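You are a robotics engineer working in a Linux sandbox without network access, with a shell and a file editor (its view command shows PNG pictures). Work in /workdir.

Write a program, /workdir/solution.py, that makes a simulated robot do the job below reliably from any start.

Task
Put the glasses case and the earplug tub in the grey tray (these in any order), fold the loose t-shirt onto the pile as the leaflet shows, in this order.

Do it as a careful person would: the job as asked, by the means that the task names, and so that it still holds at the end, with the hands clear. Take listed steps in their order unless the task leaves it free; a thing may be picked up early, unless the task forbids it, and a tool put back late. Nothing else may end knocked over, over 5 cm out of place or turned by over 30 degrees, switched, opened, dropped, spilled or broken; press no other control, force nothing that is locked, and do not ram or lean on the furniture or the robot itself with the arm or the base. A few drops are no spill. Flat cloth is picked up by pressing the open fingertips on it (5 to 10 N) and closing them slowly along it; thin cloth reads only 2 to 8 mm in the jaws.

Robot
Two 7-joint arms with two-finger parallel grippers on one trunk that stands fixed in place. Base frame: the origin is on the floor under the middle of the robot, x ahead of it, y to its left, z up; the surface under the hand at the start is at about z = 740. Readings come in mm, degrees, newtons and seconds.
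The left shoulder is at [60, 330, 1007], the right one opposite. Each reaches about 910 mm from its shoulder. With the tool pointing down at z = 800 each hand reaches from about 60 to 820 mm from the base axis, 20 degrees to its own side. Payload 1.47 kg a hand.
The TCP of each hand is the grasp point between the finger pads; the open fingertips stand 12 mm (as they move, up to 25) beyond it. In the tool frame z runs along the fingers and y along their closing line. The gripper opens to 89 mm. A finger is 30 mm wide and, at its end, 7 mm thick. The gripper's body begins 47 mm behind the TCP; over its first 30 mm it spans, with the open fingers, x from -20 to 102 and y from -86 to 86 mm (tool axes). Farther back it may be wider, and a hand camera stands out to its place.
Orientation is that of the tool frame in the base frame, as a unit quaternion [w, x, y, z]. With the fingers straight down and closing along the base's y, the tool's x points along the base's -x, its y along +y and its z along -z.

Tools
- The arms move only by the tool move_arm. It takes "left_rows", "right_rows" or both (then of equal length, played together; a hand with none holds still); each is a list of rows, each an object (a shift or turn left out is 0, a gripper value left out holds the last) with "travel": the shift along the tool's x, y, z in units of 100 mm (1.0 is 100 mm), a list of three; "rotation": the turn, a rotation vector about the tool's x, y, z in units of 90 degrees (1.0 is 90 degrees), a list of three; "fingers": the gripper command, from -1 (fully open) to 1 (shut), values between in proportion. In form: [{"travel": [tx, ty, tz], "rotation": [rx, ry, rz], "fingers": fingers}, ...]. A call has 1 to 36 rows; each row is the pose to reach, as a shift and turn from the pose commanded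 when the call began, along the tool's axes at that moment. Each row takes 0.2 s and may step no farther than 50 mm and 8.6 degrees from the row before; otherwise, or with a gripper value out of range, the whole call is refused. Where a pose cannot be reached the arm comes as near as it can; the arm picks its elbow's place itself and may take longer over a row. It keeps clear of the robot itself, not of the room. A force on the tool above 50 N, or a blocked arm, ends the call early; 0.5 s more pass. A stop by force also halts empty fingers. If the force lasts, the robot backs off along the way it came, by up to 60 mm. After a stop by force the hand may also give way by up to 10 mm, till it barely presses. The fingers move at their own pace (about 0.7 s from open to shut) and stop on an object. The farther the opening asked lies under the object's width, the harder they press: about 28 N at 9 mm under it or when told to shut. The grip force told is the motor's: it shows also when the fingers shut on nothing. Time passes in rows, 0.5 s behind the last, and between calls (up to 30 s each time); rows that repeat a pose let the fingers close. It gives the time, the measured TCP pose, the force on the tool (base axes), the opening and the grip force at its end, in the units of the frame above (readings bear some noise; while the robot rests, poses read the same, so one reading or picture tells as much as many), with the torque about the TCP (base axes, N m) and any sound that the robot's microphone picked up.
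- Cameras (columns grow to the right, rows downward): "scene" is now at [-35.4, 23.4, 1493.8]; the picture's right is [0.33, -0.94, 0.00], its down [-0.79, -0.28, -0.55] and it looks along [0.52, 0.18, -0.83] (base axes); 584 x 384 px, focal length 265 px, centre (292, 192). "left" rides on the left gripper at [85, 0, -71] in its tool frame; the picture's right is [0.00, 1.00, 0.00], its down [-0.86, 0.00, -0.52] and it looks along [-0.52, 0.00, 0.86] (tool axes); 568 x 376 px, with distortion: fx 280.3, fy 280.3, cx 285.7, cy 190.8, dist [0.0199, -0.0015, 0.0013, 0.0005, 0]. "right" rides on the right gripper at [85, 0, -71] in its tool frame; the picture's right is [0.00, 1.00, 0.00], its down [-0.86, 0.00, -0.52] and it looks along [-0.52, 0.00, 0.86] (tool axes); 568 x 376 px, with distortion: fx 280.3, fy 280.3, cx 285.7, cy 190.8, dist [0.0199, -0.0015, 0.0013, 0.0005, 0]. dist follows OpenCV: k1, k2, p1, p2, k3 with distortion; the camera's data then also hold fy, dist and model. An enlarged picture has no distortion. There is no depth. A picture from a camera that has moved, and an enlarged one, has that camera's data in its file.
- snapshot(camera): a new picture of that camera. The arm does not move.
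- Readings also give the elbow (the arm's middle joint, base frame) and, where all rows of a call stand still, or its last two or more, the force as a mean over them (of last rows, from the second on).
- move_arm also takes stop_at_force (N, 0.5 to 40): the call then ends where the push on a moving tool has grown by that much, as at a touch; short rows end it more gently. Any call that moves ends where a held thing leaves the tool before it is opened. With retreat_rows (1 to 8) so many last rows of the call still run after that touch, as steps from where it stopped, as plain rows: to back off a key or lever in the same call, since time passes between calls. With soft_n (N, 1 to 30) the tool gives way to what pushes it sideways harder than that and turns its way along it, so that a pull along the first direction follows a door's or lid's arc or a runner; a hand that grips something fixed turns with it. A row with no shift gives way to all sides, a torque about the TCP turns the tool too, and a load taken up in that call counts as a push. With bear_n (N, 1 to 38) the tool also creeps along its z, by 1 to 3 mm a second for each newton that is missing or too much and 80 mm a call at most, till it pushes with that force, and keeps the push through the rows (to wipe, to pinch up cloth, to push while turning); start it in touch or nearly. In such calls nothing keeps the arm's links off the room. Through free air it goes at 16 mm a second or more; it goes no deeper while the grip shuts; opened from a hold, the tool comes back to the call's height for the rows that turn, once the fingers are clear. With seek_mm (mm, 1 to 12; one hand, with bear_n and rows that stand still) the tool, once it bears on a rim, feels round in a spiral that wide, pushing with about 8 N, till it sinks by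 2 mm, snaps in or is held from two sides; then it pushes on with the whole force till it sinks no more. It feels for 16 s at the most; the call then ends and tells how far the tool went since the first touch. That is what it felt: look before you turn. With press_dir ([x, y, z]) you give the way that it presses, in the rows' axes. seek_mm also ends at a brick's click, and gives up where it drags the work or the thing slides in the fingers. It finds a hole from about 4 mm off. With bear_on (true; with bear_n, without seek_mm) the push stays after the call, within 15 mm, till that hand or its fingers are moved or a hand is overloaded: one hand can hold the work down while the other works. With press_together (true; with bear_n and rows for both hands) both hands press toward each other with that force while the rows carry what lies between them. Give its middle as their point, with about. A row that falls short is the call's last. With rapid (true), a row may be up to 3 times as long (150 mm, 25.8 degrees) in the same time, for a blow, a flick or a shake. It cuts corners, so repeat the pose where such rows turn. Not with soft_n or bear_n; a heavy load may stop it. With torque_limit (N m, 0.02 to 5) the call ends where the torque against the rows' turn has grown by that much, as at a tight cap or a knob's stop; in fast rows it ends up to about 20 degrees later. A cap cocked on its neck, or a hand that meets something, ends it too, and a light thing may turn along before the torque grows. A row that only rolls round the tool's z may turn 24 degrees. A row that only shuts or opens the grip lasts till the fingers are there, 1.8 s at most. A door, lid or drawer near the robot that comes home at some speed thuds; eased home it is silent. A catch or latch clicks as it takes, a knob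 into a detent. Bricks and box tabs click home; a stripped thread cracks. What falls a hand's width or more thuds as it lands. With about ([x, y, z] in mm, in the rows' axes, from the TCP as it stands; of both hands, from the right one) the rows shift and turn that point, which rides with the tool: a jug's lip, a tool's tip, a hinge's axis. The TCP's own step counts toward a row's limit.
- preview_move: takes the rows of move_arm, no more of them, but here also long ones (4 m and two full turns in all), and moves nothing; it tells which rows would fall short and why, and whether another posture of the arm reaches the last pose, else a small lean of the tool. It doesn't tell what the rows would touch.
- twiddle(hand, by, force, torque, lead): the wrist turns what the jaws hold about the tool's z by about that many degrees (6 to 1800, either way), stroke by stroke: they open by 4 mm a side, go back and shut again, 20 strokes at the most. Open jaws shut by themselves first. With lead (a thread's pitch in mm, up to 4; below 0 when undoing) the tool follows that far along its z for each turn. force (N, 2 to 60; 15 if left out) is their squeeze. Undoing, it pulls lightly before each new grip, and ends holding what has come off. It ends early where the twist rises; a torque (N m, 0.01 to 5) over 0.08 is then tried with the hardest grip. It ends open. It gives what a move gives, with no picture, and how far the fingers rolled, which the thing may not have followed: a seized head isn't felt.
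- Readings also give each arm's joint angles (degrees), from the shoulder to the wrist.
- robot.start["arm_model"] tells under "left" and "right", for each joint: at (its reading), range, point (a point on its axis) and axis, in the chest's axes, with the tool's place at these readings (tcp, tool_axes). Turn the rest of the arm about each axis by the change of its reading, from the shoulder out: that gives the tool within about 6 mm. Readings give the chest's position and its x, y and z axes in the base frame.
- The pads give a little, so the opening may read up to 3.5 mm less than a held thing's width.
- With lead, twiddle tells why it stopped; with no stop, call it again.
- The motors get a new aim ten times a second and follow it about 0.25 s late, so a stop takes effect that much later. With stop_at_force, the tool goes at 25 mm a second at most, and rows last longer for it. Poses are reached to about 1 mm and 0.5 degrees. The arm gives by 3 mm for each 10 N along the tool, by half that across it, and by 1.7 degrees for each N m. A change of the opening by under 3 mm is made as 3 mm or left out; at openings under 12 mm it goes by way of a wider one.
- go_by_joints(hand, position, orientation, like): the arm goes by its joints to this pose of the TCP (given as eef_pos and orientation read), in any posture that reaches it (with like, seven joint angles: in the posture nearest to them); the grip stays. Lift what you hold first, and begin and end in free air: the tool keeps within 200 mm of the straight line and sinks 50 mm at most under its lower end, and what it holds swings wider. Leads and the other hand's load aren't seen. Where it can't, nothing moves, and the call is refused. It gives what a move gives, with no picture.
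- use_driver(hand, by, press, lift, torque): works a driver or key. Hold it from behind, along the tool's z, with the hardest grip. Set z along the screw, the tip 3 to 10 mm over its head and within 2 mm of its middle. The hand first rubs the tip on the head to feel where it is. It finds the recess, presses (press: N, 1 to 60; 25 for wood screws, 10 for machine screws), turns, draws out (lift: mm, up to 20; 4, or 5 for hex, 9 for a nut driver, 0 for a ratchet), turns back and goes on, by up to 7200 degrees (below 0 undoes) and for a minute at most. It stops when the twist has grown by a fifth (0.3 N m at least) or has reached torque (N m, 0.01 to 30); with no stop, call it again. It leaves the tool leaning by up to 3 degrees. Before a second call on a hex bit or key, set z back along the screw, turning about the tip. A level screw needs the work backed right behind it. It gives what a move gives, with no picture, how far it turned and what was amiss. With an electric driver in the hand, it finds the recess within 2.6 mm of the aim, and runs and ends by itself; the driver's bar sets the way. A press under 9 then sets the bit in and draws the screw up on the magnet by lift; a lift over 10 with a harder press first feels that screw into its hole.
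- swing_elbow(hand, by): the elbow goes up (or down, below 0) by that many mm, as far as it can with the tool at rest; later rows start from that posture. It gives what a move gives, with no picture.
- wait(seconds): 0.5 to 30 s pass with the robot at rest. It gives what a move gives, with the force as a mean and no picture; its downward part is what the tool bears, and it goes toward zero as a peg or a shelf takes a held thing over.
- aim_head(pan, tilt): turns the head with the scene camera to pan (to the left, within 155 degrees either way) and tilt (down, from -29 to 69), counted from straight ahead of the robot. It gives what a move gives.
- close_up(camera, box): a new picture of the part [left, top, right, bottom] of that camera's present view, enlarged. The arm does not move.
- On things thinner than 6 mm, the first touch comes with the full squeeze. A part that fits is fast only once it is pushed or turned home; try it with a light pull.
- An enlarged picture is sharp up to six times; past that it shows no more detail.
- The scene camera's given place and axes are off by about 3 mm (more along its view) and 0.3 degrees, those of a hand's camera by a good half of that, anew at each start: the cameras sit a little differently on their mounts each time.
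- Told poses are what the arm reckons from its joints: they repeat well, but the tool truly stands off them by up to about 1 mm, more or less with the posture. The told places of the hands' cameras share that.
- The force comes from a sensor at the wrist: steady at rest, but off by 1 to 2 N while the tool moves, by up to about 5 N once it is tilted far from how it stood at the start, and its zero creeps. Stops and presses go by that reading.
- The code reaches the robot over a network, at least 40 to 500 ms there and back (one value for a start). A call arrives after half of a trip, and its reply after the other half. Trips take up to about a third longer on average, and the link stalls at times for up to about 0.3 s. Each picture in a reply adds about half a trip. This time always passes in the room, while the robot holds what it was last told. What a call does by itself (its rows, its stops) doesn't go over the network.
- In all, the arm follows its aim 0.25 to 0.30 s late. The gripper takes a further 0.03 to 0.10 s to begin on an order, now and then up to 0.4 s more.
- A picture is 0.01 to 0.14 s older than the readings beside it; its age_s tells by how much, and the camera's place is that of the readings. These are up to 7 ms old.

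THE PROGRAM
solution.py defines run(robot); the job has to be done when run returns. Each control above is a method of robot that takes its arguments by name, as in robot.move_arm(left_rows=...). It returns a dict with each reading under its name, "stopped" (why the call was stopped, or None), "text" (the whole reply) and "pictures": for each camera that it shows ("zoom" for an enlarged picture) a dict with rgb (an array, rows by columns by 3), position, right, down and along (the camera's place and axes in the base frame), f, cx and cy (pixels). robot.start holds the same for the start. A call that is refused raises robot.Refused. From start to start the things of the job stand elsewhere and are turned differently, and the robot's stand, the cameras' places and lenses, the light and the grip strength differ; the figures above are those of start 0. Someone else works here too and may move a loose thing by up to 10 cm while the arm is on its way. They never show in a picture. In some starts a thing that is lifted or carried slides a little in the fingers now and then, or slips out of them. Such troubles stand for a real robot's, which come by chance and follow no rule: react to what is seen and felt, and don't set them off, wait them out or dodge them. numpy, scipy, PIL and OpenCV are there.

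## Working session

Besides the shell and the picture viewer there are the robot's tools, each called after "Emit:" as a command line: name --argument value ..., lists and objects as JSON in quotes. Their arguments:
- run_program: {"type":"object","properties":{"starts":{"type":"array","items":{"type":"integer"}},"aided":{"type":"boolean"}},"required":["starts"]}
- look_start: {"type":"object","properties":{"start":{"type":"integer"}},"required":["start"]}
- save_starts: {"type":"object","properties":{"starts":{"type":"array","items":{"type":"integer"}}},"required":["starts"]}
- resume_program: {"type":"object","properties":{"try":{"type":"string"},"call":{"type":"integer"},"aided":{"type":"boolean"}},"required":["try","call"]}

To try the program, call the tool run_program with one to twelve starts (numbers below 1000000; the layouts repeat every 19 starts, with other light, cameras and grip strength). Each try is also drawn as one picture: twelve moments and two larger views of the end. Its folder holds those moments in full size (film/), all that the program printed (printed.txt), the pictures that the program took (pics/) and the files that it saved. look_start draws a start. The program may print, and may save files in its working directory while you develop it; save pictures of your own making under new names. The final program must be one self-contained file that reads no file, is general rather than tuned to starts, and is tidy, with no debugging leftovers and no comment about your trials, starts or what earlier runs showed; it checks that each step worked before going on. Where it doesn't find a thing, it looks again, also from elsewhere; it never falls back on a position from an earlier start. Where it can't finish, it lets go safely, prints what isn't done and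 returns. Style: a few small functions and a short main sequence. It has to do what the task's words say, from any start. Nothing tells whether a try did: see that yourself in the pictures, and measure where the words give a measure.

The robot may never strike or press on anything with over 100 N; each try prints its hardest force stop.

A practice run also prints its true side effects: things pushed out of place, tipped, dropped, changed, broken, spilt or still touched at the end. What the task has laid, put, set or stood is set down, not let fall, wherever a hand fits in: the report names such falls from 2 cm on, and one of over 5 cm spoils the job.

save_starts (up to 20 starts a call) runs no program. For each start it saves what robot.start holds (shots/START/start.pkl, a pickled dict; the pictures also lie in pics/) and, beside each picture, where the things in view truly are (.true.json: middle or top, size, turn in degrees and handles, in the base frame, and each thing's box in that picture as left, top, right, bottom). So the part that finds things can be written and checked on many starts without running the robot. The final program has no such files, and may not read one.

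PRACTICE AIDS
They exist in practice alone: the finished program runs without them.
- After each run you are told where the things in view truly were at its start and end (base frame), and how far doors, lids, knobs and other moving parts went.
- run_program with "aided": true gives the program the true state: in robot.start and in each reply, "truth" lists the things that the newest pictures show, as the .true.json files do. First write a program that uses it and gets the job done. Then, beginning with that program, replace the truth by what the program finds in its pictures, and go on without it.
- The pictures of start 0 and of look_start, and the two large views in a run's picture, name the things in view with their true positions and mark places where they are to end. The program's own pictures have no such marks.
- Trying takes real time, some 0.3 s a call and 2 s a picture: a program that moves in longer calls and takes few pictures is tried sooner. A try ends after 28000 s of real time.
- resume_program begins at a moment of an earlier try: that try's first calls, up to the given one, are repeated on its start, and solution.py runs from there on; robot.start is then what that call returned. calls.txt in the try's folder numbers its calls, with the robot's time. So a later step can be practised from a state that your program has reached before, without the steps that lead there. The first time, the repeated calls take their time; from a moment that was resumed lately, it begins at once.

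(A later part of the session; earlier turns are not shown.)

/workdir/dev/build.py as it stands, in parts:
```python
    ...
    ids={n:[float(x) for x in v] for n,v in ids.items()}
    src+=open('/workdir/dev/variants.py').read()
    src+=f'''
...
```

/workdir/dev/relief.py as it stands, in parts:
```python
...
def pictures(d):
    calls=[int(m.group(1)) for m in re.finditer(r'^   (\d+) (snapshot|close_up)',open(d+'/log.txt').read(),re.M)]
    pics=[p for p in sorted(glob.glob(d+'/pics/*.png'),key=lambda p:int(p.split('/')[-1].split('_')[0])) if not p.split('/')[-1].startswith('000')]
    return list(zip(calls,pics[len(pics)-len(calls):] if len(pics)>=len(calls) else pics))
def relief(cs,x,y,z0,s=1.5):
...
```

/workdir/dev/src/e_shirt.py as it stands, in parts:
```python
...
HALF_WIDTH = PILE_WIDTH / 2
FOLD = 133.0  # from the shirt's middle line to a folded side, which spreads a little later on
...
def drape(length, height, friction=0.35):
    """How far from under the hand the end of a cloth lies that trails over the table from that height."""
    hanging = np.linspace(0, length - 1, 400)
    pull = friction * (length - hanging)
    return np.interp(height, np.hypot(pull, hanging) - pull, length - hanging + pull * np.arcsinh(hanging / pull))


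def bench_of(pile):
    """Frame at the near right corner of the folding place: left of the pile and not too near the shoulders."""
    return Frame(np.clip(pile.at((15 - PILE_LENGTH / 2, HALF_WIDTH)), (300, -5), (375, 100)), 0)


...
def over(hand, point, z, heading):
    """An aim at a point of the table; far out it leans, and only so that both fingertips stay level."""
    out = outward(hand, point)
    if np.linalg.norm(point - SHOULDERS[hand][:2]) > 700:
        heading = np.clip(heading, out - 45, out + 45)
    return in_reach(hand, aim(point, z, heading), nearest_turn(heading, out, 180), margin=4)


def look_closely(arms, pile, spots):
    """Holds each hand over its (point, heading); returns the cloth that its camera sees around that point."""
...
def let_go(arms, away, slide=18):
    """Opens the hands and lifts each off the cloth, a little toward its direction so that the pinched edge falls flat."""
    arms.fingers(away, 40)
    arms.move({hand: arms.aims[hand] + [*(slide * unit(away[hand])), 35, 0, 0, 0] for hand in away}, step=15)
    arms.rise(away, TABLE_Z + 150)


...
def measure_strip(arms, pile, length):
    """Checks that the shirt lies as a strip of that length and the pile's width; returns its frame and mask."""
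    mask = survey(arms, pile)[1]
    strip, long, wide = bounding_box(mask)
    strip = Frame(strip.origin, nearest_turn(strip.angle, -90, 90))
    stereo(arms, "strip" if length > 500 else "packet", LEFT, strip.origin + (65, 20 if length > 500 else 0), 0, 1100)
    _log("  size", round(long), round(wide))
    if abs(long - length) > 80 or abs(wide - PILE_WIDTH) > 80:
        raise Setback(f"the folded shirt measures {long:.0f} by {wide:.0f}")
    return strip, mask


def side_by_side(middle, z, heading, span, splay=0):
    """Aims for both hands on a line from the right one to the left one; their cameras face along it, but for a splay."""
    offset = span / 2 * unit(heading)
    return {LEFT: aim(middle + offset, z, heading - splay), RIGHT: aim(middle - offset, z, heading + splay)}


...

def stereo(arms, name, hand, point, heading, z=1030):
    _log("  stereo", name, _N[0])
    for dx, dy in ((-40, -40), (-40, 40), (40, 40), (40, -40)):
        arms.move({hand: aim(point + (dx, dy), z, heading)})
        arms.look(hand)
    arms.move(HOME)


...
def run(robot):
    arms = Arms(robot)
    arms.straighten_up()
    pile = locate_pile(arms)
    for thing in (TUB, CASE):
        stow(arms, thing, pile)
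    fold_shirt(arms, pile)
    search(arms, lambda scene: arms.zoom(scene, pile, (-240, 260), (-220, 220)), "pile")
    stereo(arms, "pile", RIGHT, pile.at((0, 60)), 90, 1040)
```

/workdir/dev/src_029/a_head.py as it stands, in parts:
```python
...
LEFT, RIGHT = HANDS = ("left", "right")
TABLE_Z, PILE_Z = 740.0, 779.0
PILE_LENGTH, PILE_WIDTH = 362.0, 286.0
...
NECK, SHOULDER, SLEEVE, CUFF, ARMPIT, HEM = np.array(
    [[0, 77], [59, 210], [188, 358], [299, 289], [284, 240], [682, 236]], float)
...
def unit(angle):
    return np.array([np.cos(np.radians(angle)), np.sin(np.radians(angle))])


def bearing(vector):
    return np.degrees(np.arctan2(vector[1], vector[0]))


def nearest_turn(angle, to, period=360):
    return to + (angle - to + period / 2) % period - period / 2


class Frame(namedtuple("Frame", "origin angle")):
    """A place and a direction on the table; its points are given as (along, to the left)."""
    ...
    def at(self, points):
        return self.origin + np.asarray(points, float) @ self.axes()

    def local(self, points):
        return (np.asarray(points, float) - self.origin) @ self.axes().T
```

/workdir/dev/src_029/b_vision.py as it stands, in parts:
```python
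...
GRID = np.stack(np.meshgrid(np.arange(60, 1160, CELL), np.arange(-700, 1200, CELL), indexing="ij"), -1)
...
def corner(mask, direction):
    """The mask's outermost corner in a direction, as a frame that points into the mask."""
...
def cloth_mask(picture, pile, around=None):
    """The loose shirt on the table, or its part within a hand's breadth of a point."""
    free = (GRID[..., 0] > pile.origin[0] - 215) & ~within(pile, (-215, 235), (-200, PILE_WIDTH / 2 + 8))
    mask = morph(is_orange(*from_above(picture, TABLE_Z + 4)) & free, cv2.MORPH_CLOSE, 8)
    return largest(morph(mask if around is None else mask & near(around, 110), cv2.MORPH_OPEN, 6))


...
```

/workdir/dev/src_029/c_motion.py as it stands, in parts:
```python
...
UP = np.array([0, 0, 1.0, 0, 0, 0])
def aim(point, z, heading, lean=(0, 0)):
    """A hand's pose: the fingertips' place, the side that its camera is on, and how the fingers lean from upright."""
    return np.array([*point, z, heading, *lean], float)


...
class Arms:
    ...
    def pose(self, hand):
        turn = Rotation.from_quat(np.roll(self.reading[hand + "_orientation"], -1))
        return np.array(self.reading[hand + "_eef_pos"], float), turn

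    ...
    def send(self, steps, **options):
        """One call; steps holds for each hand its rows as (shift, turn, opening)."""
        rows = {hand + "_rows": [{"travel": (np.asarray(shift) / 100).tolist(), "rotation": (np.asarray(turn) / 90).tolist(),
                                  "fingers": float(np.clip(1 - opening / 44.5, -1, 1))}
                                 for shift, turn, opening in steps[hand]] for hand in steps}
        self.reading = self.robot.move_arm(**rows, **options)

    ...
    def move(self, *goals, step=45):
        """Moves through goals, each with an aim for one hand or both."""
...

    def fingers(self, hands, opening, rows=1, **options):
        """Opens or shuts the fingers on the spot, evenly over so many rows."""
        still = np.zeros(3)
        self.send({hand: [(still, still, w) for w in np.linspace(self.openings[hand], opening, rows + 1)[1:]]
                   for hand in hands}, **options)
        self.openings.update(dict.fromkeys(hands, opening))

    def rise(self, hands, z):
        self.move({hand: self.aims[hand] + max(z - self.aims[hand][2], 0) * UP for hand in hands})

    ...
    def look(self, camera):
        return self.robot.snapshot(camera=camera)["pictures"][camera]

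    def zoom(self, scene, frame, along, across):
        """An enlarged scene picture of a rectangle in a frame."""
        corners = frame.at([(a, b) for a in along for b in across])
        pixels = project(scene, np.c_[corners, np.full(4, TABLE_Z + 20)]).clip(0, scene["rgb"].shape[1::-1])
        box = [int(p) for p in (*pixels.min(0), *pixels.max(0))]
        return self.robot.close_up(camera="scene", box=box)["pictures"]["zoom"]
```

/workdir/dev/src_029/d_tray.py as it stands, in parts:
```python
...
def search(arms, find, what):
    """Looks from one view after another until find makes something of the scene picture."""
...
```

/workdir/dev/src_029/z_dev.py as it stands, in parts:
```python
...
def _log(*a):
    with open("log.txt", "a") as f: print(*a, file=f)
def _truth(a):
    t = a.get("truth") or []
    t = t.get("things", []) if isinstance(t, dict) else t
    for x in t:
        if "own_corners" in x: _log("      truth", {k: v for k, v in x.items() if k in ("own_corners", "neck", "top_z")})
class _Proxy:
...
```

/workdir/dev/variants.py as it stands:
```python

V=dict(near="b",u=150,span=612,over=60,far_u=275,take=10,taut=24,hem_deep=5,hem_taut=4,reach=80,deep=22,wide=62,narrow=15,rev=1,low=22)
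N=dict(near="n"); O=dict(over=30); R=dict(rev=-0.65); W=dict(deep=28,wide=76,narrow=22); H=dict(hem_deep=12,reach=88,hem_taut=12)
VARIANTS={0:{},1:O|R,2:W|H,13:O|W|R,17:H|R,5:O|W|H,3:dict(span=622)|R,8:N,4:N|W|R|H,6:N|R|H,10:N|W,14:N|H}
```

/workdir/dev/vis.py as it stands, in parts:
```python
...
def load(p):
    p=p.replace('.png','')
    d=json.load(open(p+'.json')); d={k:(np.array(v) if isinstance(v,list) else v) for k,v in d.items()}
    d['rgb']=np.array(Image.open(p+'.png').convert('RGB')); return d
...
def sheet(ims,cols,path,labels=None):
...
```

View /tmp/a.png

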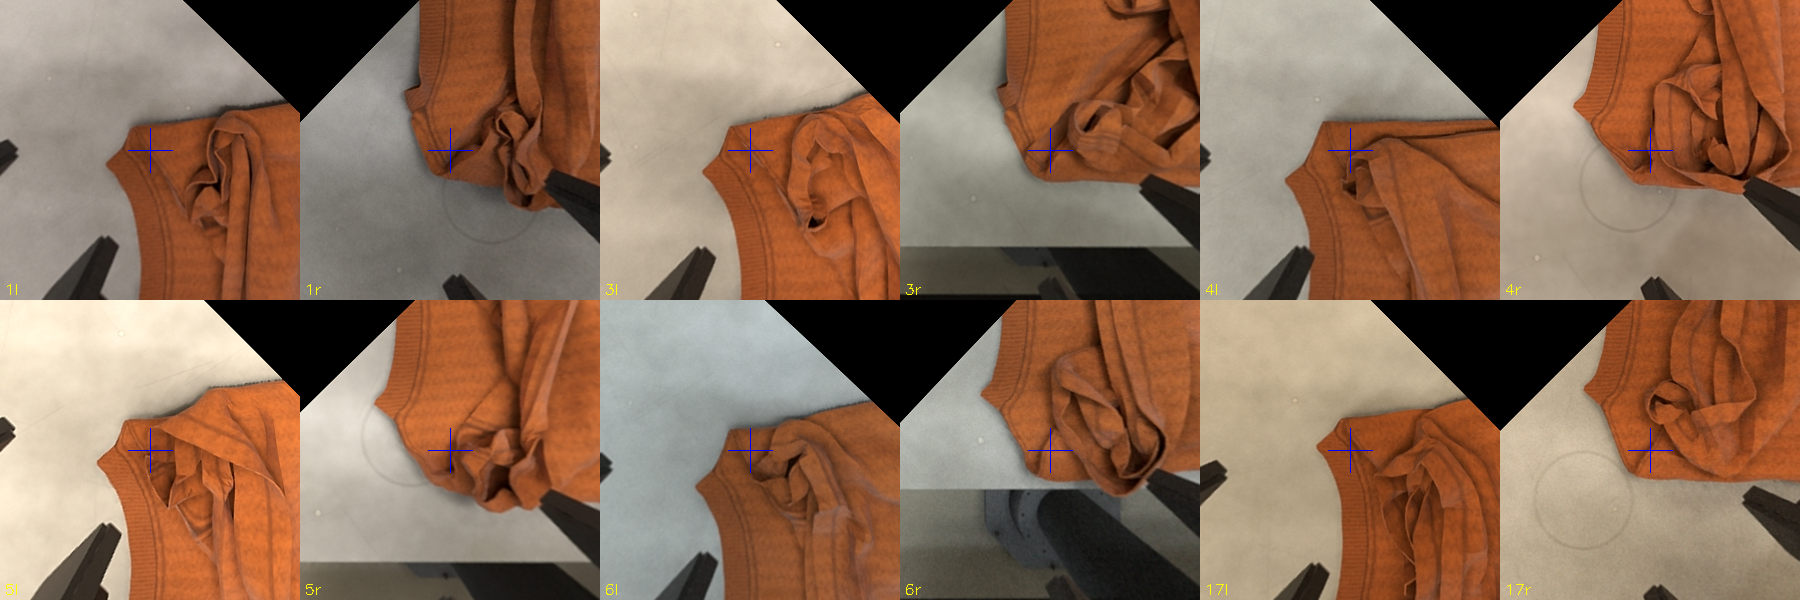

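```bash
cd /workdir; cp -r dev/src dev/src_030; python3 - <<'E'
import re
p='dev/src/e_shirt.py'; s=open(p).read()
a=s.index('def side_by_side'); b=s.index('def stereo')
new='''def side_by_side(middle, z, heading, span, splay=0, spread=0):
    """Aims for both hands on a line from the right one to the left one; their cameras face along it, but for a splay."""
    offset, lean = span / 2 * unit(heading), spread * unit(heading)
    return {LEFT: aim(middle + offset, z, heading - splay, -lean), RIGHT: aim(middle - offset, z, heading + splay, lean)}


def gather(arms, edges, depth, tilt, share=1.0, gap=10, force=8):
    """Holds the cloth down with one finger, depth inside each hand's (edge, heading), and sweeps the edge up to it with the other."""
    opening = depth + gap
    low = {hand: over(hand, edge.at((depth - opening / 2, 0)), TABLE_Z + 9 + opening / 2 * np.sin(np.radians(tilt)), heading)
           + np.r_[0, 0, 0, 0, tilt * unit(edge.angle)] for hand, (edge, heading) in edges.items()}
    arms.openings.update(dict.fromkeys(edges, opening))
    arms.move({hand: low[hand] + 60 * UP for hand in edges}, low)
    sweeps = {hand: np.r_[share * opening / 2 * unit(edge.angle), 0] for hand, (edge, _) in edges.items()}
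    arms.fingers(edges, opening, rows=7, bear_n=force)
    arms.fingers(edges, 0, rows=V["rows"], shifts=sweeps, bear_n=force)
    arms.fingers(edges, 0, rows=2)
    arms.aims.update({hand: np.r_[arms.tip(hand), low[hand][3:]] for hand in edges})


def take_corners(arms, pile, mask, end, splay, inset, depth, tilt, share):
    """Grips both corners of the end that a frame points to; returns the middle between the hands and their distance."""
    sides = {hand: side * np.sign(np.cos(np.radians(end.angle + 90))) for hand, side in ((LEFT, 1), (RIGHT, -1))}
    heading = nearest_turn(end.angle + 90, 0, 180)
    turns = {hand: heading + sides[hand] * splay for hand in HANDS}
    seen = look_closely(arms, pile, {hand: (corner(mask, end.angle + 45 * sides[hand]).origin, turns[hand]) for hand in HANDS})
    edges = {}
    for hand, side in sides.items():
        tip = Frame(corner(seen[hand], end.angle + 45 * side).origin, end.angle)
        lane = Frame(tip.at((-inset, -side * inset)), end.angle + 180 + side * splay)
        along, across = lane.local(GRID[seen[hand]]).T
        edges[hand] = Frame(lane.at((along[np.abs(across) < 12].min(), 0)), lane.angle), turns[hand]
    _log("  edges", edges)
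    gather(arms, edges, depth, tilt, share)
    left, right = arms.aims[LEFT][:2], arms.aims[RIGHT][:2]
    return (left + right) / 2, np.linalg.norm(left - right)


def fold_hem(arms, pile):
    """Step 3: draws the strip within reach of both hands and lays its hem up to the collar."""
    strip, mask = measure_strip(arms, pile, HEM[0])
    splay = V["hs"]
    middle, span = take_corners(arms, pile, mask, strip, splay, V["hi"], V["hd"], V["ht"], V["hsh"])
    span += V["hem_taut"]
    goal = np.array([bench_of(pile).origin[0] + FOLD + 8, max(pile.origin[1] + HALF_WIDTH + PILE_LENGTH, 335)])
    arms.move(side_by_side(middle, TABLE_Z + 90, strip.angle + 90, span, -splay * 0.8, V["sp"]),
              *[side_by_side(goal - (0, v), TABLE_Z + h, 0, span, -splay * share, V["sp"]) for v, h, share in ((600, 220, 0.5), (340, 310, 0))], step=35)
    cloth = GRID[cloth_mask(arms.look(LEFT), pile)]
    arms.zoom(arms.look("scene"), Frame(goal, 0), (-300, 200), (-450, 50))
    shoulders = cloth[cloth[:, 1] > cloth[:, 1].max() - 90, 0]
    collar = np.array([(shoulders.min() + shoulders.max()) / 2, cloth[:, 1].max()])
    _log("  collar", collar - goal, np.ptp(shoulders))
    collar = Frame(collar, bearing(goal - (0, 450) - collar))
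    arms.move(*[side_by_side(collar.at((V["reach"] + back, 0)), TABLE_Z + h, collar.angle + 90, span, splay * share, V["sp"])
                for back, h, share in ((170, 260, 0.3), (85, 165, 0.6), (45, 80, 0.85), (30, 34, 1), (0, 25, 1))], step=35)
    let_go(arms, {LEFT: collar.angle + 180 - splay, RIGHT: collar.angle + 180 + splay}, 22)


def lay_on_pile(arms, pile):
    """Step 4: lifts the packet by its shoulders, and draws it onto the pile over the near end, which turns it over."""
    packet, mask = measure_strip(arms, pile, PILE_LENGTH)
    heading, splay = packet.angle + 90, V["ps"]
    middle, span = take_corners(arms, pile, mask, Frame(packet.origin, packet.angle + 180), splay, V["pi"], V["pd"], V["pt"], V["psh"])
    span += V["p_taut"]
    along = packet.local(GRID[mask])[:, 0]
    hanging, end = along.max() - packet.local(middle)[0] - (1 - V["psh"]) * V["pd"] / 2 * np.cos(np.radians(splay)), -np.ptp(along) / 2 + V["end"]
    arms.move(*[side_by_side(middle + back * unit(packet.angle), TABLE_Z + h, heading, span, splay * share, V["sp"])
                for back, h, share in ((20, 110, 0.8), (110, 260, 0.4), (200, hanging + 90, 0))], step=35)
    _log("  hanging", hanging, span)

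    def laying(x, h):
        return side_by_side(pile.at((end + x, 0)), PILE_Z + h, pile.angle + 90, span, -splay * V["rev"] * max(1 - h / hanging, 0), V["sp"])

    arms.move(side_by_side(pile.at((-90, 130)), PILE_Z + hanging + 55, heading + 55, span, 0, V["sp"]),
              laying(-30, hanging + 45), step=30)
    arms.zoom(arms.look("scene"), pile, (-240, 260), (-200, 200))
    arms.move(laying(-30, hanging - 25), *[laying(drape(hanging, h, 0.6) - 25, h) for h in hanging * np.array([0.85, 0.7, 0.5, 0.3, 0.12])],
              laying(hanging, V["low"]), step=20)
    arms.zoom(arms.look("scene"), pile, (-240, 260), (-200, 200))
    let_go(arms, {LEFT: splay, RIGHT: -splay}, 22)


def view_pile(arms, pile):
    search(arms, lambda scene: arms.zoom(scene, pile, (-240, 260), (-220, 220)), "pile")
    stereo(arms, "pile", RIGHT, pile.at((0, -10)), 90, 1090)


'''
s=s[:a]+new+s[b:]
s=s.replace('''    search(arms, lambda scene: arms.zoom(scene, pile, (-240, 260), (-220, 220)), "pile")
    stereo(arms, "pile", RIGHT, pile.at((0, 60)), 90, 1040)''','    view_pile(arms, pile)')
s=s.replace('''    stereo(arms, "strip" if length > 500 else "packet", LEFT, strip.origin + (65, 20 if length > 500 else 0), 0, 1100)''','''    if V["stereo"] and length < 500: stereo(arms, "packet", LEFT, strip.origin + (65, 0), 0, 1100)''')
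open(p,'w').write(s)
p='dev/src/c_motion.py'; s=open(p).read()
a=s.index('    def fingers'); b=s.index('    def rise')
s=s[:a]+'''    def fingers(self, hands, opening, rows=1, shifts=None, **options):
        """Opens or shuts the fingers evenly over so many rows, on the spot or with a shift for each hand."""
        still, shares = np.zeros(3), np.linspace(0, 1, rows + 1)[1:]
        shifts = {hand: self.pose(hand)[1].inv().apply(shifts[hand]) if shifts else still for hand in hands}
        self.send({hand: [(share * shifts[hand], still, share * opening + (1 - share) * self.openings[hand]) for share in shares]
                   for hand in hands}, **options)
        self.openings.update(dict.fromkeys(hands, opening))

'''+s[b:]
open(p,'w').write(s)
open('dev/variants.py','w').write('''
V=dict(near="b",u=150,span=612,over=45,far_u=275,take=10,taut=24,hem_taut=4,reach=65,rev=1,low=22,stereo=1,rows=10,sp=12,
       hs=90,hi=22,hd=32,ht=12,hsh=1,ps=45,pi=22,pd=55,pt=12,psh=1,p_taut=4,end=0)
VARIANTS={}
''')
E
grep -n "^def pinch" -A10 dev/src/e_shirt.py; cat dev/zooms.py; cat dev/relief.py; grep '^>' runs/030_start17/log.txt | tail -5
```

```text
50:def pinch(arms, spots, opening=42, z=TABLE_Z):
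51-    """Presses the open fingertips on the cloth at each hand's (point, heading) and closes them slowly."""
52-    low = {hand: over(hand, point, z + 9, heading) for hand, (point, heading) in spots.items()}
53-    arms.openings.update(dict.fromkeys(spots, opening))
54-    arms.move({hand: low[hand] + 60 * UP for hand in spots}, low)
55-    arms.fingers(spots, opening, rows=7, bear_n=8)
56-    arms.fingers(spots, 0, rows=3)
57-
58-
59-def let_go(arms, away, slide=18):
60-    """Opens the hands and lifts each off the cloth, a little toward its direction so that the pinched edge falls flat."""
"""zooms.py RUN starts [mm/px] [slice] -> /tmp/a.png : every bench zoom of a try, from above"""
import sys,glob,re,pickle; sys.path.insert(0,'/workdir/dev')
from vis import *
run=sys.argv[1]; S=float(sys.argv[3]) if len(sys.argv)>3 else 3.5
ims=[];labels=[]
for s in sys.argv[2].split(','):
    d=f'/workdir/runs/{run}_start{s}'
    px,py=next(v['frames'][0][0] for v in pickle.load(open(d+'/steps.pkl','rb')).values() if v['frames'])
    Z=[p for p in sorted(glob.glob(d+'/pics/*zoom.png'),key=lambda p:int(p.split('/')[-1].split('_')[0]))]
    Z=[p for p in Z if np.all(np.abs(project(load(p),[px,py+800,740])-[292,192])<[292,192])]
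    if len(sys.argv)>4: Z=eval('Z['+sys.argv[4]+']')
    for p in Z: ims.append(top(load(p),z=744,x=(px-240,px+400),y=(py+100,py+1000),s=S,grid=False)); labels.append(s+':'+p.split('/')[-1][:3])
sheet(ims,max(1,1800//ims[0].shape[1]),'/tmp/a.png',labels)
"""relief.py RUN name starts [mm/px] -> /tmp/b.png : picture and stereo height map"""
import sys,glob,re,pickle; sys.path.insert(0,'/workdir/dev')
from vis import *
def pictures(d):
    calls=[int(m.group(1)) for m in re.finditer(r'^   (\d+) (snapshot|close_up)',open(d+'/log.txt').read(),re.M)]
    pics=[p for p in sorted(glob.glob(d+'/pics/*.png'),key=lambda p:int(p.split('/')[-1].split('_')[0])) if not p.split('/')[-1].startswith('000')]
    return list(zip(calls,pics[len(pics)-len(calls):] if len(pics)>=len(calls) else pics))
def relief(cs,x,y,z0,s=1.5):
    X,Y=np.meshgrid(np.arange(x[1],x[0],-s),np.arange(y[1],y[0],-s),indexing='ij'); zs=np.arange(z0-6,z0+76,2.0); cost=[]; rgbs=[]
    G=[]
    for c in cs:
        g=np.log(c['rgb'].astype(np.float32).sum(2)+30); g=cv2.GaussianBlur(g,(0,0),0.6); g=g-cv2.GaussianBlur(g,(0,0),4); G.append(g/np.sqrt(cv2.GaussianBlur(g*g,(0,0),4)+1e-5))
    for z in zs:
        W=[];R=[]
        for c,g in zip(cs,G):
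            uv=np.nan_to_num(project(c,np.stack([X,Y,np.full_like(X,z)],-1)),nan=-10).astype(np.float32)-0.5
            W.append(cv2.remap(g,uv,None,cv2.INTER_CUBIC)); R.append(cv2.remap(c['rgb'],uv,None,cv2.INTER_CUBIC))
        cost.append(cv2.GaussianBlur(np.var(W,axis=0),(0,0),3.0)); rgbs.append(np.median(R,axis=0).astype(np.uint8))
    k=cv2.medianBlur(np.argmin(cost,0).astype(np.uint8),7); rgb=np.take_along_axis(np.array(rgbs),k[None,...,None].astype(int),0)[0]
    return zs[k]-z0,rgb
if __name__=='__main__':
    run,name=sys.argv[1:3]; S=float(sys.argv[4]) if len(sys.argv)>4 else 1.5; ims=[];L=[]
    for st in sys.argv[3].split(','):
        d=f'/workdir/runs/{st}' if 'start' in st else f'/workdir/runs/{run}_start{st}'
        for nm in name.split(','):
          for at in re.findall(rf'stereo {nm} (\d+)',open(d+'/log.txt').read()):
            cs=[load(p) for c,p in pictures(d) if c>int(at)][:4]; m=np.mean([c['position'] for c in cs],0)
            if nm=='pile': cx,cy=m[0],m[1]-145; x,y,z0=(cx-220,cx+220),(cy-190,cy+190),779
            elif nm=='packet': cx,cy=m[0]-150,m[1]; x,y,z0=(cx-180,cx+180),(cy-220,cy+220),740
            else: cx,cy=m[0]-150,m[1]-20; x,y,z0=(cx-180,cx+180),(cy-370,cy+380),740
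            h,rgb=relief(cs,x,y,z0,S); r,g,b=np.moveaxis(rgb.astype(float),-1,0); mask=(g<0.72*r)&(b<0.56*r)&(r>40)
            mask=cv2.erode(mask.astype(np.uint8),np.ones((3,3)))>0
            col=cv2.applyColorMap(np.clip(h*255/60,0,255).astype(np.uint8),cv2.COLORMAP_TURBO)[...,::-1]*mask[...,None]
            if nm=='pile': cv2.rectangle(rgb,(int(47/S),int(39/S)),(int(333/S),int(401/S)),(0,0,255),1)
            col=np.ascontiguousarray(col); col[:8,:240]=cv2.applyColorMap((np.arange(240)//40*40+20).astype(np.uint8)[None].repeat(8,0),cv2.COLORMAP_TURBO)[...,::-1][:,:col.shape[1]]
            hh=h[mask&(h>6)] if nm=='pile' else h[mask]
            ims.append(np.hstack([rgb,col])); L.append(f"{st} med{np.median(hh):.0f} p95 {np.percentile(hh,95):.0f} p99 {np.percentile(hh,99):.0f}")
    sheet(ims,max(1,2000//max(i.shape[1] for i in ims)),'/tmp/b.png',L); print(L)
> fold_far_side @140 F([ 400. -102.],0.0) F([445. 774.],-86.3)
> fold_hem @152 F([ 400. -102.],0.0)
> measure_strip @152 F([ 400. -102.],0.0) 682.00
> lay_on_pile @182 F([ 400. -102.],0.0)
> measure_strip @182 F([ 400. -102.],0.0) 362.00
```

```bash
cd /workdir; sed -i 's/pile.at((0, -10)), 90, 1090/pile.at((0, 70)), 90, 1090/' dev/src/e_shirt.py; sed -i 's/cx,cy=m\[0\],m\[1\]-145/cx,cy=m[0],m[1]-155/' dev/relief.py
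cat > dev/rs.sh <<'E'
#!/bin/bash
# rs.sh TRY step@call 'V overrides' ['code']
python3 /workdir/dev/build.py resume $1 $2 "V.update($3);_log(V);${4:-fold_hem(arms,pile);lay_on_pile(arms,pile);view_pile(arms,pile)}"
E
chmod +x dev/rs.sh; dev/rs.sh 030_start17 fold_hem@152 ''
```

```text
950 lines
```

Emit:
resume_program --try "030_start17" --call 152 --aided true

```text
start 17: the program ran to its end; ended at 424 s after 79 calls; force stops 0; side effects: none; picture: runs/031_start17/film.png
truly, at the start (base frame, mm): glasses case middle [327.0, -91.0, 799.0], turned -78.0 degrees; grey tray inside top [668.0, -80.0, 744.0], turned -90.0 degrees; earplug tub middle [437.0, -71.0, 796.0], turned -90.0 degrees; orange work t-shirt middle [417.0, 388.0, 761.0], its own corners (two of the hem, then the upper outer ends) [[324.0, 437.0, 761.0], [362.0, 388.0, 759.0], [322.0, 428.0, 741.0], [333.0, 610.0, 741.0]], the middle of its top edge [520.0, 496.0, 741.0], 25% lying open; folded work t-shirt middle [400.0, -105.0, 769.0], turned -89.0 degrees; folded work t-shirt middle [418.0, -99.0, 749.0], turned -91.0 degrees; grey tray middle [668.0, -80.0, 755.0], turned -90.0 degrees
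truly, at the end (base frame, mm): glasses case middle [668.0, -117.0, 764.0], turned -90.0 degrees; grey tray inside top [668.0, -81.0, 744.0], turned -90.0 degrees; earplug tub middle [669.0, 2.0, 761.0], turned -13.0 degrees; orange work t-shirt middle [364.0, -101.0, 795.0], its own corners (two of the hem, then the upper outer ends) [[456.0, -29.0, 791.0], [500.0, -207.0, 808.0], [353.0, -96.0, 784.0], [386.0, 9.0, 796.0]], the middle of its top edge [527.0, -80.0, 781.0], 27% lying open; folded work t-shirt middle [400.0, -105.0, 769.0], turned -89.0 degrees; folded work t-shirt middle [418.0, -99.0, 749.0], turned -91.0 degrees; grey tray middle [668.0, -81.0, 755.0], turned -90.0 degrees
rt 1246 calls 231
```

```bash
cd /workdir; ls runs | tail -2
```

```text
030_start8
031_start17
```

```bash
cd /workdir; cat > dev/exp.py <<'E'
"""exp.py RUNDIRS(last n or list) -> /tmp/a.png : for each resumed try: hem hanging, packet relief, hanging packet, pile relief"""
import sys,glob,re,pickle,os; sys.path.insert(0,'/workdir/dev')
from vis import *; from relief import pictures, relief
a=sys.argv[1]; runs=sorted(os.listdir('/workdir/runs'))
runs=runs[-int(a):] if a.isdigit() and len(a)<3 else [r for r in runs if any(r.startswith(x) and (len(x)==3 or r==x) for x in a.split(','))]
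S=float(sys.argv[2]) if len(sys.argv)>2 else 1.6; Hh=int(440/S); rows=[]
def fit(im): return cv2.resize(im,(int(im.shape[1]*Hh/im.shape[0]),Hh),interpolation=cv2.INTER_AREA)
for r in runs:
    d='/workdir/runs/'+r; log=open(d+'/log.txt').read(); P=pictures(d); row=[]; txt=r
    for nm in ('packet','pile'):
        for at in re.findall(rf'stereo {nm} (\d+)',log)[-1:]:
            Z=[p for c,p in P if c<=int(at) and 'zoom' in p]
            if nm=='pile' and len(Z)>=3: row+=[fit(load(Z[-3])['rgb'][:,100:-100]),fit(load(Z[-1])['rgb'][:,60:-60])]
            cs=[load(p) for c,p in P if c>int(at)][:4]; m=np.mean([c['position'] for c in cs],0)
            if nm=='pile': cx,cy=m[0],m[1]-155; x,y,z0=(cx-220,cx+220),(cy-190,cy+190),779
            else: cx,cy=m[0]-150,m[1]; x,y,z0=(cx-180,cx+180),(cy-220,cy+220),740
            h,rgb=relief(cs,x,y,z0,S); R,G,B=np.moveaxis(rgb.astype(float),-1,0); mask=(G<0.72*R)&(B<0.56*R)&(R>40)
            mask=cv2.erode(mask.astype(np.uint8),np.ones((3,3)))>0
            col=np.ascontiguousarray(cv2.applyColorMap(np.clip(h*255/60,0,255).astype(np.uint8),cv2.COLORMAP_TURBO)[...,::-1]*mask[...,None])
            if nm=='pile':
                for im in (rgb,col): cv2.rectangle(im,(int(47/S),int(39/S)),(int(333/S),int(401/S)),(0,0,255) if im is rgb else (255,255,255),1)
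            else: rgb,col=(np.ascontiguousarray(np.rot90(i,-1)) for i in (rgb,col))
            col[:5,:120]=cv2.applyColorMap((np.arange(120)//20*42+21).astype(np.uint8)[None].repeat(5,0),cv2.COLORMAP_TURBO)[...,::-1]
            row+=[fit(rgb),fit(col)]
    w=re.findall(r'n2 .*?w([\d.]+) .*?w([\d.]+) ',log); t=re.findall(r"truth (.*)",log)
    print(r,'jaws',w,'| size',re.findall(r'size (\d+ \d+)',log),'|',re.sub(r"[\[\]'{}]|\.0|own_","",t[-1]) if t else '', re.findall(r'Setback.*|\w+Error.*',log)[-1:])
    if row:
        row=np.ascontiguousarray(np.hstack(row)); cv2.putText(row,r,(4,20),0,0.6,(255,0,255),2); rows.append(row)
W=max(r.shape[1] for r in rows); Image.fromarray(np.vstack([np.pad(r,((0,3),(0,W-r.shape[1]),(0,0))) for r in rows])).save('/tmp/a.png')
E
python3 dev/exp.py 1 1.3; grep -v snapshot runs/031_start17/log.txt | cut -c1-230 | sed 's/J\[[^]]*\]//g' | head -60
```

```text
031_start17 jaws [('6.0', '7.2'), ('40.0', '40.0'), ('4.8', '6.8'), ('40.4', '39.6')] | size ['682 272', '336 314'] | top_z: 836, corners: 456, -29, 791, 500, -207, 808, 353, -96, 784, 386, 9, 796, neck: 527, -80, 781 []
start 17 {'near': 'b', 'u': 150, 'span': 612, 'over': 45, 'far_u': 275, 'take': 10, 'taut': 24, 'hem_taut': 4, 'reach': 65, 'rev': 1, 'low': 22, 'stereo': 1, 'rows': 10, 'sp': 12, 'hs': 90, 'hi': 22, 'hd': 32, 'ht': 12, 'hsh': 1, 
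   153 wait n0 t=300.7 rt=830   
{'near': 'b', 'u': 150, 'span': 612, 'over': 45, 'far_u': 275, 'take': 10, 'taut': 24, 'hem_taut': 4, 'reach': 65, 'rev': 1, 'low': 22, 'stereo': 1, 'rows': 10, 'sp': 12, 'hs': 90, 'hi': 22, 'hd': 32, 'ht': 12, 'hsh': 1, 'ps': 45,
> fold_hem @153 F([ 400. -102.],0.0)
> measure_strip @153 F([ 400. -102.],0.0) 682.00
   154 move_arm n1 t=301.6 rt=831 |l [431. 686. 913.] F[-0. -0.  0.] w40.0  |r [483. 117. 912.] F[ 0.  1. -0.] w40.0    
   155 move_arm n12 t=304.7 rt=833 |l [ 449.  400. 1054.] F[-0.  0.  0.] w40.0  |r [ 449. -250. 1055.] F[ 1.  1. -0.] w40.0    
   156 go_by_joints n0 t=306.2 rt=835 |r [ 450. -250. 1053.] F[ 0.  1. -0.] w40.0    
   157 go_by_joints n0 t=307.9 rt=836 |l [ 450.  400. 1054.] F[1. 0. 0.] w40.0    
   158 move_arm n8 t=310.9 rt=840 |l [ 280.  699. 1080.] F[-0.  0.  0.] w40.0  |r [ 290. -450. 1123.] F[ 0.  1. -0.] w40.0    
   159 aim_head 
   161 close_up scene
      truth {'top_z': 776.0, 'own_corners': [[499.0, 98.0, 762.0], [413.0, 118.0, 760.0], [513.0, 594.0, 746.0], [542.0, 657.0, 758.0]], 'neck': [479.0, 761.0, 742.0]}
   162 move_arm n8 t=315.7 rt=844 |l [ 449.  402. 1054.] F[-0. -0.  0.] w40.0  |r [ 449. -250. 1053.] F[-0.  1. -0.] w40.0    
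  size 682 272
  = measure_strip (F([449. 428.],-90.0))
   163 move_arm n14 t=319.2 rt=846 |l [574.  91. 895.] F[0. 0. 0.] w40.0  |r [370.  99. 894.] F[-0.  1. -0.] w40.0    
  edges {'left': (Frame(origin=array([576., 112.]), angle=np.float64(180.0)), np.float64(90.0)), 'right': (Frame(origin=array([352., 127.]), angle=np.float64(0.0)), np.float64(-90.0))}
   166 move_arm n4 t=321.2 rt=851 |l [570. 111. 776.] F[ 0.  0. -0.] w42.8  |r [358. 127. 777.] F[ 0.  1. -0.] w42.8    
   167 move_arm n7 t=323.3 rt=861 |l [570. 111. 768.] F[2. 0. 7.] w43.6  |r [360. 128. 768.] F[-2. -3.  8.] w43.6    
   168 move_arm n10 t=325.9 rt=880 |l [549. 111. 767.] F[2. 1. 8.] w6.0  |r [381. 129. 769.] F[-2.  0.  8.] w7.2    
   169 move_arm n2 t=327.0 rt=889 |l [549. 111. 767.] F[2. 1. 8.] w6.0  |r [381. 129. 769.] F[-2.  0.  8.] w7.2    
   170 move_arm n21 t=332.7 rt=931 |l [ 527.   61. 1069.] F[0. 0. 0.] w4.8  |r [ 356.   64. 1069.] F[ 0.  0. -1.] w5.6    
   173 close_up scene
      truth {'top_z': 1063.0, 'own_corners': [[463.0, 34.0, 1023.0], [383.0, 95.0, 1032.0], [473.0, 206.0, 745.0], [500.0, 270.0, 758.0]], 'neck': [433.0, 372.0, 742.0]}
  collar [-31.  -7.] 260.0
   174 move_arm n16 t=337.3 rt=972 |l [501. 338. 789.] F[-0. -0.  1.] w4.8  |r [327. 325. 788.] F[-0.  1. -0.] w5.2    
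   175 move_arm n1 t=339.1 rt=989 |l [501. 339. 789.] F[-0.  0.  0.] w39.6  |r [328. 325. 788.] F[ 0.  0. -0.] w40.0    
   176 move_arm n3 t=340.4 rt=1000 |l [522. 338. 823.] F[0. 0. 0.] w40.0  |r [306. 323. 824.] F[ 0.  1. -0.] w40.0    
   177 move_arm n2 t=342.2 rt=1005 |l [523. 339. 914.] F[ 0. -0.  0.] w40.0  |r [307. 324. 913.] F[ 0.  0. -0.] w40.0    
> lay_on_pile @177 F([ 400. -102.],0.0)
> measure_strip @177 F([ 400. -102.],0.0) 362.00
   178 move_arm n1 t=343.0 rt=1005 |l [523. 339. 913.] F[ 0. -0.  0.] w40.0  |r [306. 324. 914.] F[-0.  0. -0.] w40.0    
   179 move_arm n14 t=346.5 rt=1007 |l [ 449.  400. 1053.] F[ 0.  0. -0.] w40.0  |r [ 450. -251. 1053.] F[0. 0. 0.] w40.0    
   180 go_by_joints n0 t=348.2 rt=1008 |r [ 450. -250. 1055.] F[-0.  0. -0.] w40.0    
   181 go_by_joints n0 t=349.8 rt=1010 |l [ 450.  400. 1054.] F[ 0. -0.  0.] w40.0    
   182 move_arm n8 t=352.2 rt=1011 |l [ 280.  700. 1081.] F[0. 0. 0.] w40.0  |r [ 289. -450. 1124.] F[-0.  0. -0.] w40.0    
   183 aim_head 
   185 close_up scene
      truth {'top_z': 800.0, 'own_corners': [[465.0, 321.0, 755.0], [300.0, 307.0, 760.0], [473.0, 206.0, 745.0], [500.0, 272.0, 749.0]], 'neck': [433.0, 372.0, 742.0]}
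   186 move_arm n8 t=356.7 rt=1015 |l [ 449.  400. 1053.] F[-0.  0.  0.] w40.0  |r [ 450. -250. 1053.] F[ 0.  0. -0.] w40.0    
  stereo packet 186
   187 move_arm n6 t=358.6 rt=1017 |l [ 444.  176. 1124.] F[0. 0. 0.] w40.0    
   189 move_arm n2 t=360.6 rt=1019 |l [ 446.  256. 1124.] F[ 0.  0. -0.] w40.0    
   191 move_arm n2 t=362.6 rt=1021 |l [ 525.  257. 1124.] F[0. 0. 0.] w40.0    
   193 move_arm n2 t=363.8 rt=1022 |l [ 525.  177. 1125.] F[ 0. -0.  0.] w40.0    
   195 move_arm n6 t=366.6 rt=1024 |l [ 452.  400. 1054.] F[0. 0. 0.] w40.0  |r [ 450. -250. 1054.] F[-0.  0. -1.] w40.0    
  size 336 314
  = measure_strip (F([420. 217.],-90.0))
   196 move_arm n15 t=371.1 rt=1027 |l [561. 332. 894.] F[-0. -0.  0.] w40.0  |r [279. 337. 895.] F[-0.  0. -1.] w40.0    
  edges {'left': (Frame(origin=array([524., 384.]), angle=np.float64(225.0)), np.float64(-45.0)), 'right': (Frame(origin=array([293., 349.]), angle=np.float64(315.0)), np.float64(45.0))}
   199 move_arm n4 t=373.0 rt=1032 |l [513. 371. 779.] F[0. 0. 0.] w64.8  |r [305. 334. 782.] F[0. 1. 0.] w65.2    
   200 move_arm n7 t=375.0 rt=1045 |l [512. 370. 766.] F[0. 2. 6.] w65.6  |r [307. 335. 766.] F[-3. -1.  6.] w66.0    
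   201 move_arm n10 t=377.7 rt=1065 |l [490. 347. 768.] F[1. 2. 8.] w4.8  |r [329. 313. 773.] F[-2.  2.  7.] w6.8    
   202 move_arm n2 t=378.7 rt=1074 |l [490. 347. 768.] F[1. 2. 7.] w4.8  |r [329. 313. 773.] F[-2.  2.  7.] w6.8    
   203 move_arm n14 t=383.0 rt=1115 |l [ 495.  127. 1126.] F[-0. -0. -0.] w3.6  |r [ 328.  127. 1125.] F[ 0.  1. -1.] w6.8    
  hanging 277.8471508258673 159.27174410426744
   204 move_arm n15 t=386.7 rt=1146 |l [ 204.  -19. 1125.] F[ 0.  0. -1.] w3.6  |r [ 202. -185. 1125.] F[-0.  1. -2.] w6.4    
   206 close_up scene
      truth {'top_z': 1123.0, 'own_corners': [[208.0, -39.0, 1058.0], [196.0, -216.0, 1100.0], [206.0, -84.0, 939.0], [207.0, -10.0, 997.0]], 'neck': [186.0, -81.0, 1092.0]}
```

View /tmp/a.png

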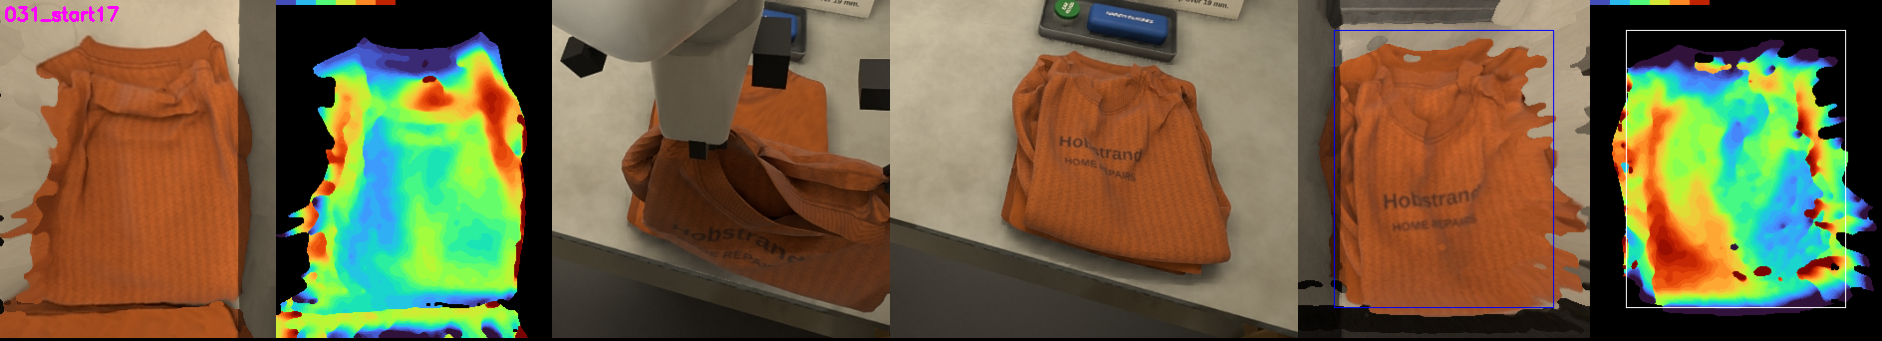

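```bash
cd /workdir; ls runs/031_start17/pics | tail -32 | tr '\n' ' '; ls runs/031_start17/film; python3 - <<'E'
import sys; sys.path.insert(0,'dev')
from vis import *; from relief import pictures
P=dict(pictures('runs/031_start17'))
ims=[load(P[c])['rgb'][:376,:568] for c in (164,165,171,173,185,190,197,198,206)]
sheet(ims,3,'/tmp/a.png',[str(c) for c in (164,165,171,173,185,190,197,198,206)])
E
```

```text
227_left.json 227_left.png 229_left.json 229_left.png 231_left.json 231_left.png 234_left.json 234_left.png 235_right.json 235_right.png 243_scene.json 243_scene.png 244_zoom.json 244_zoom.png 246_scene.json 246_scene.png 247_zoom.json 247_zoom.png 257_scene.json 257_scene.png 258_zoom.json 258_zoom.png 261_right.json 261_right.png 263_right.json 263_right.png 265_right.json 265_right.png 267_right.json 267_right.png 269_scene.json 269_scene.png 00_0s.png
01_25s.png
02_51s.png
03_77s.png
04_106s.png
05_136s.png
06_184s.png
07_229s.png
08_288s.png
09_333s.png
10_387s.png
11_424s.png
```

View /tmp/a.png

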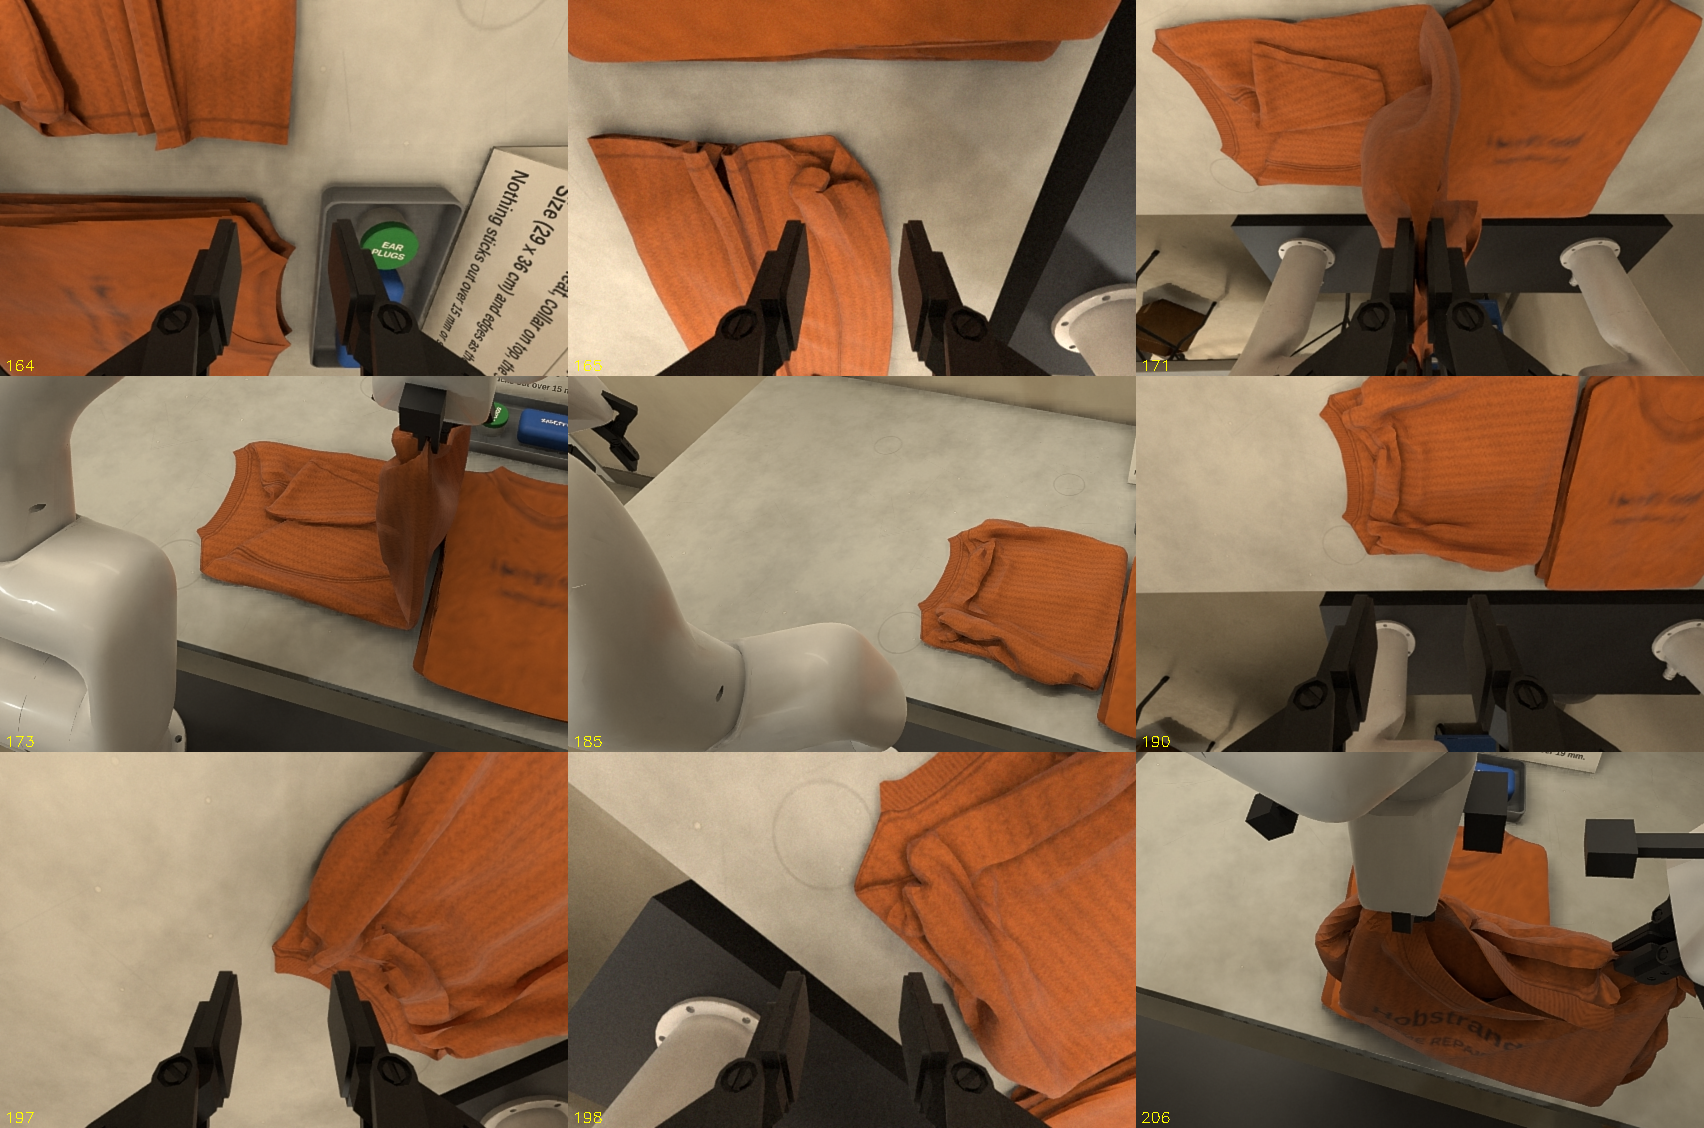

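```bash
cd /workdir; sed -i 's/((170, 260, 0.3), (85, 165, 0.6), (45, 80, 0.85), (30, 34, 1), (0, 25, 1))/((170, 260, 0.6), (85, 165, 1), (45, 80, 1), (30, 34, 1), (0, 25, 1))/' dev/src/e_shirt.py
sed -i 's/("own_corners", "neck", "top_z")/("own_corners", "neck", "top_z", "middle", "size")/' dev/src/z_dev.py
dev/rs.sh 030_start17 fold_hem@152 'hs=0,hd=22,hi=20,sp=0,reach=65' 'fold_hem(arms,pile);measure_strip(arms,pile,362)'
```

```text
950 lines
```

Emit:
resume_program --try "030_start17" --call 152 --aided true

```text
start 17: the program ran to its end; ended at 368 s after 45 calls; force stops 0; side effects: none; picture: runs/032_start17/film.png
truly, at the start (base frame, mm): glasses case middle [327.0, -91.0, 799.0], turned -78.0 degrees; grey tray inside top [668.0, -80.0, 744.0], turned -90.0 degrees; earplug tub middle [437.0, -71.0, 796.0], turned -90.0 degrees; orange work t-shirt middle [417.0, 388.0, 761.0], its own corners (two of the hem, then the upper outer ends) [[324.0, 437.0, 761.0], [362.0, 388.0, 759.0], [322.0, 428.0, 741.0], [333.0, 610.0, 741.0]], the middle of its top edge [520.0, 496.0, 741.0], 25% lying open; folded work t-shirt middle [400.0, -105.0, 769.0], turned -89.0 degrees; folded work t-shirt middle [418.0, -99.0, 749.0], turned -91.0 degrees; grey tray middle [668.0, -80.0, 755.0], turned -90.0 degrees
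truly, at the end (base frame, mm): glasses case middle [668.0, -117.0, 764.0], turned -90.0 degrees; grey tray inside top [668.0, -81.0, 744.0], turned -90.0 degrees; earplug tub middle [669.0, 2.0, 761.0], turned -13.0 degrees; orange work t-shirt middle [433.0, 221.0, 752.0], its own corners (two of the hem, then the upper outer ends) [[431.0, 365.0, 744.0], [348.0, 272.0, 772.0], [489.0, 242.0, 745.0], [519.0, 307.0, 751.0]], the middle of its top edge [456.0, 408.0, 742.0], 28% lying open; folded work t-shirt middle [400.0, -105.0, 769.0], turned -89.0 degrees; folded work t-shirt middle [418.0, -99.0, 749.0], turned -91.0 degrees; grey tray middle [668.0, -81.0, 755.0], turned -90.0 degrees
rt 258 calls 197
```

```bash
cd /workdir; dev/rs.sh 030_start17 fold_hem@152 'hs=90,hd=16,hi=18,sp=15,reach=65' 'fold_hem(arms,pile);measure_strip(arms,pile,362)'
```

```text
950 lines
```

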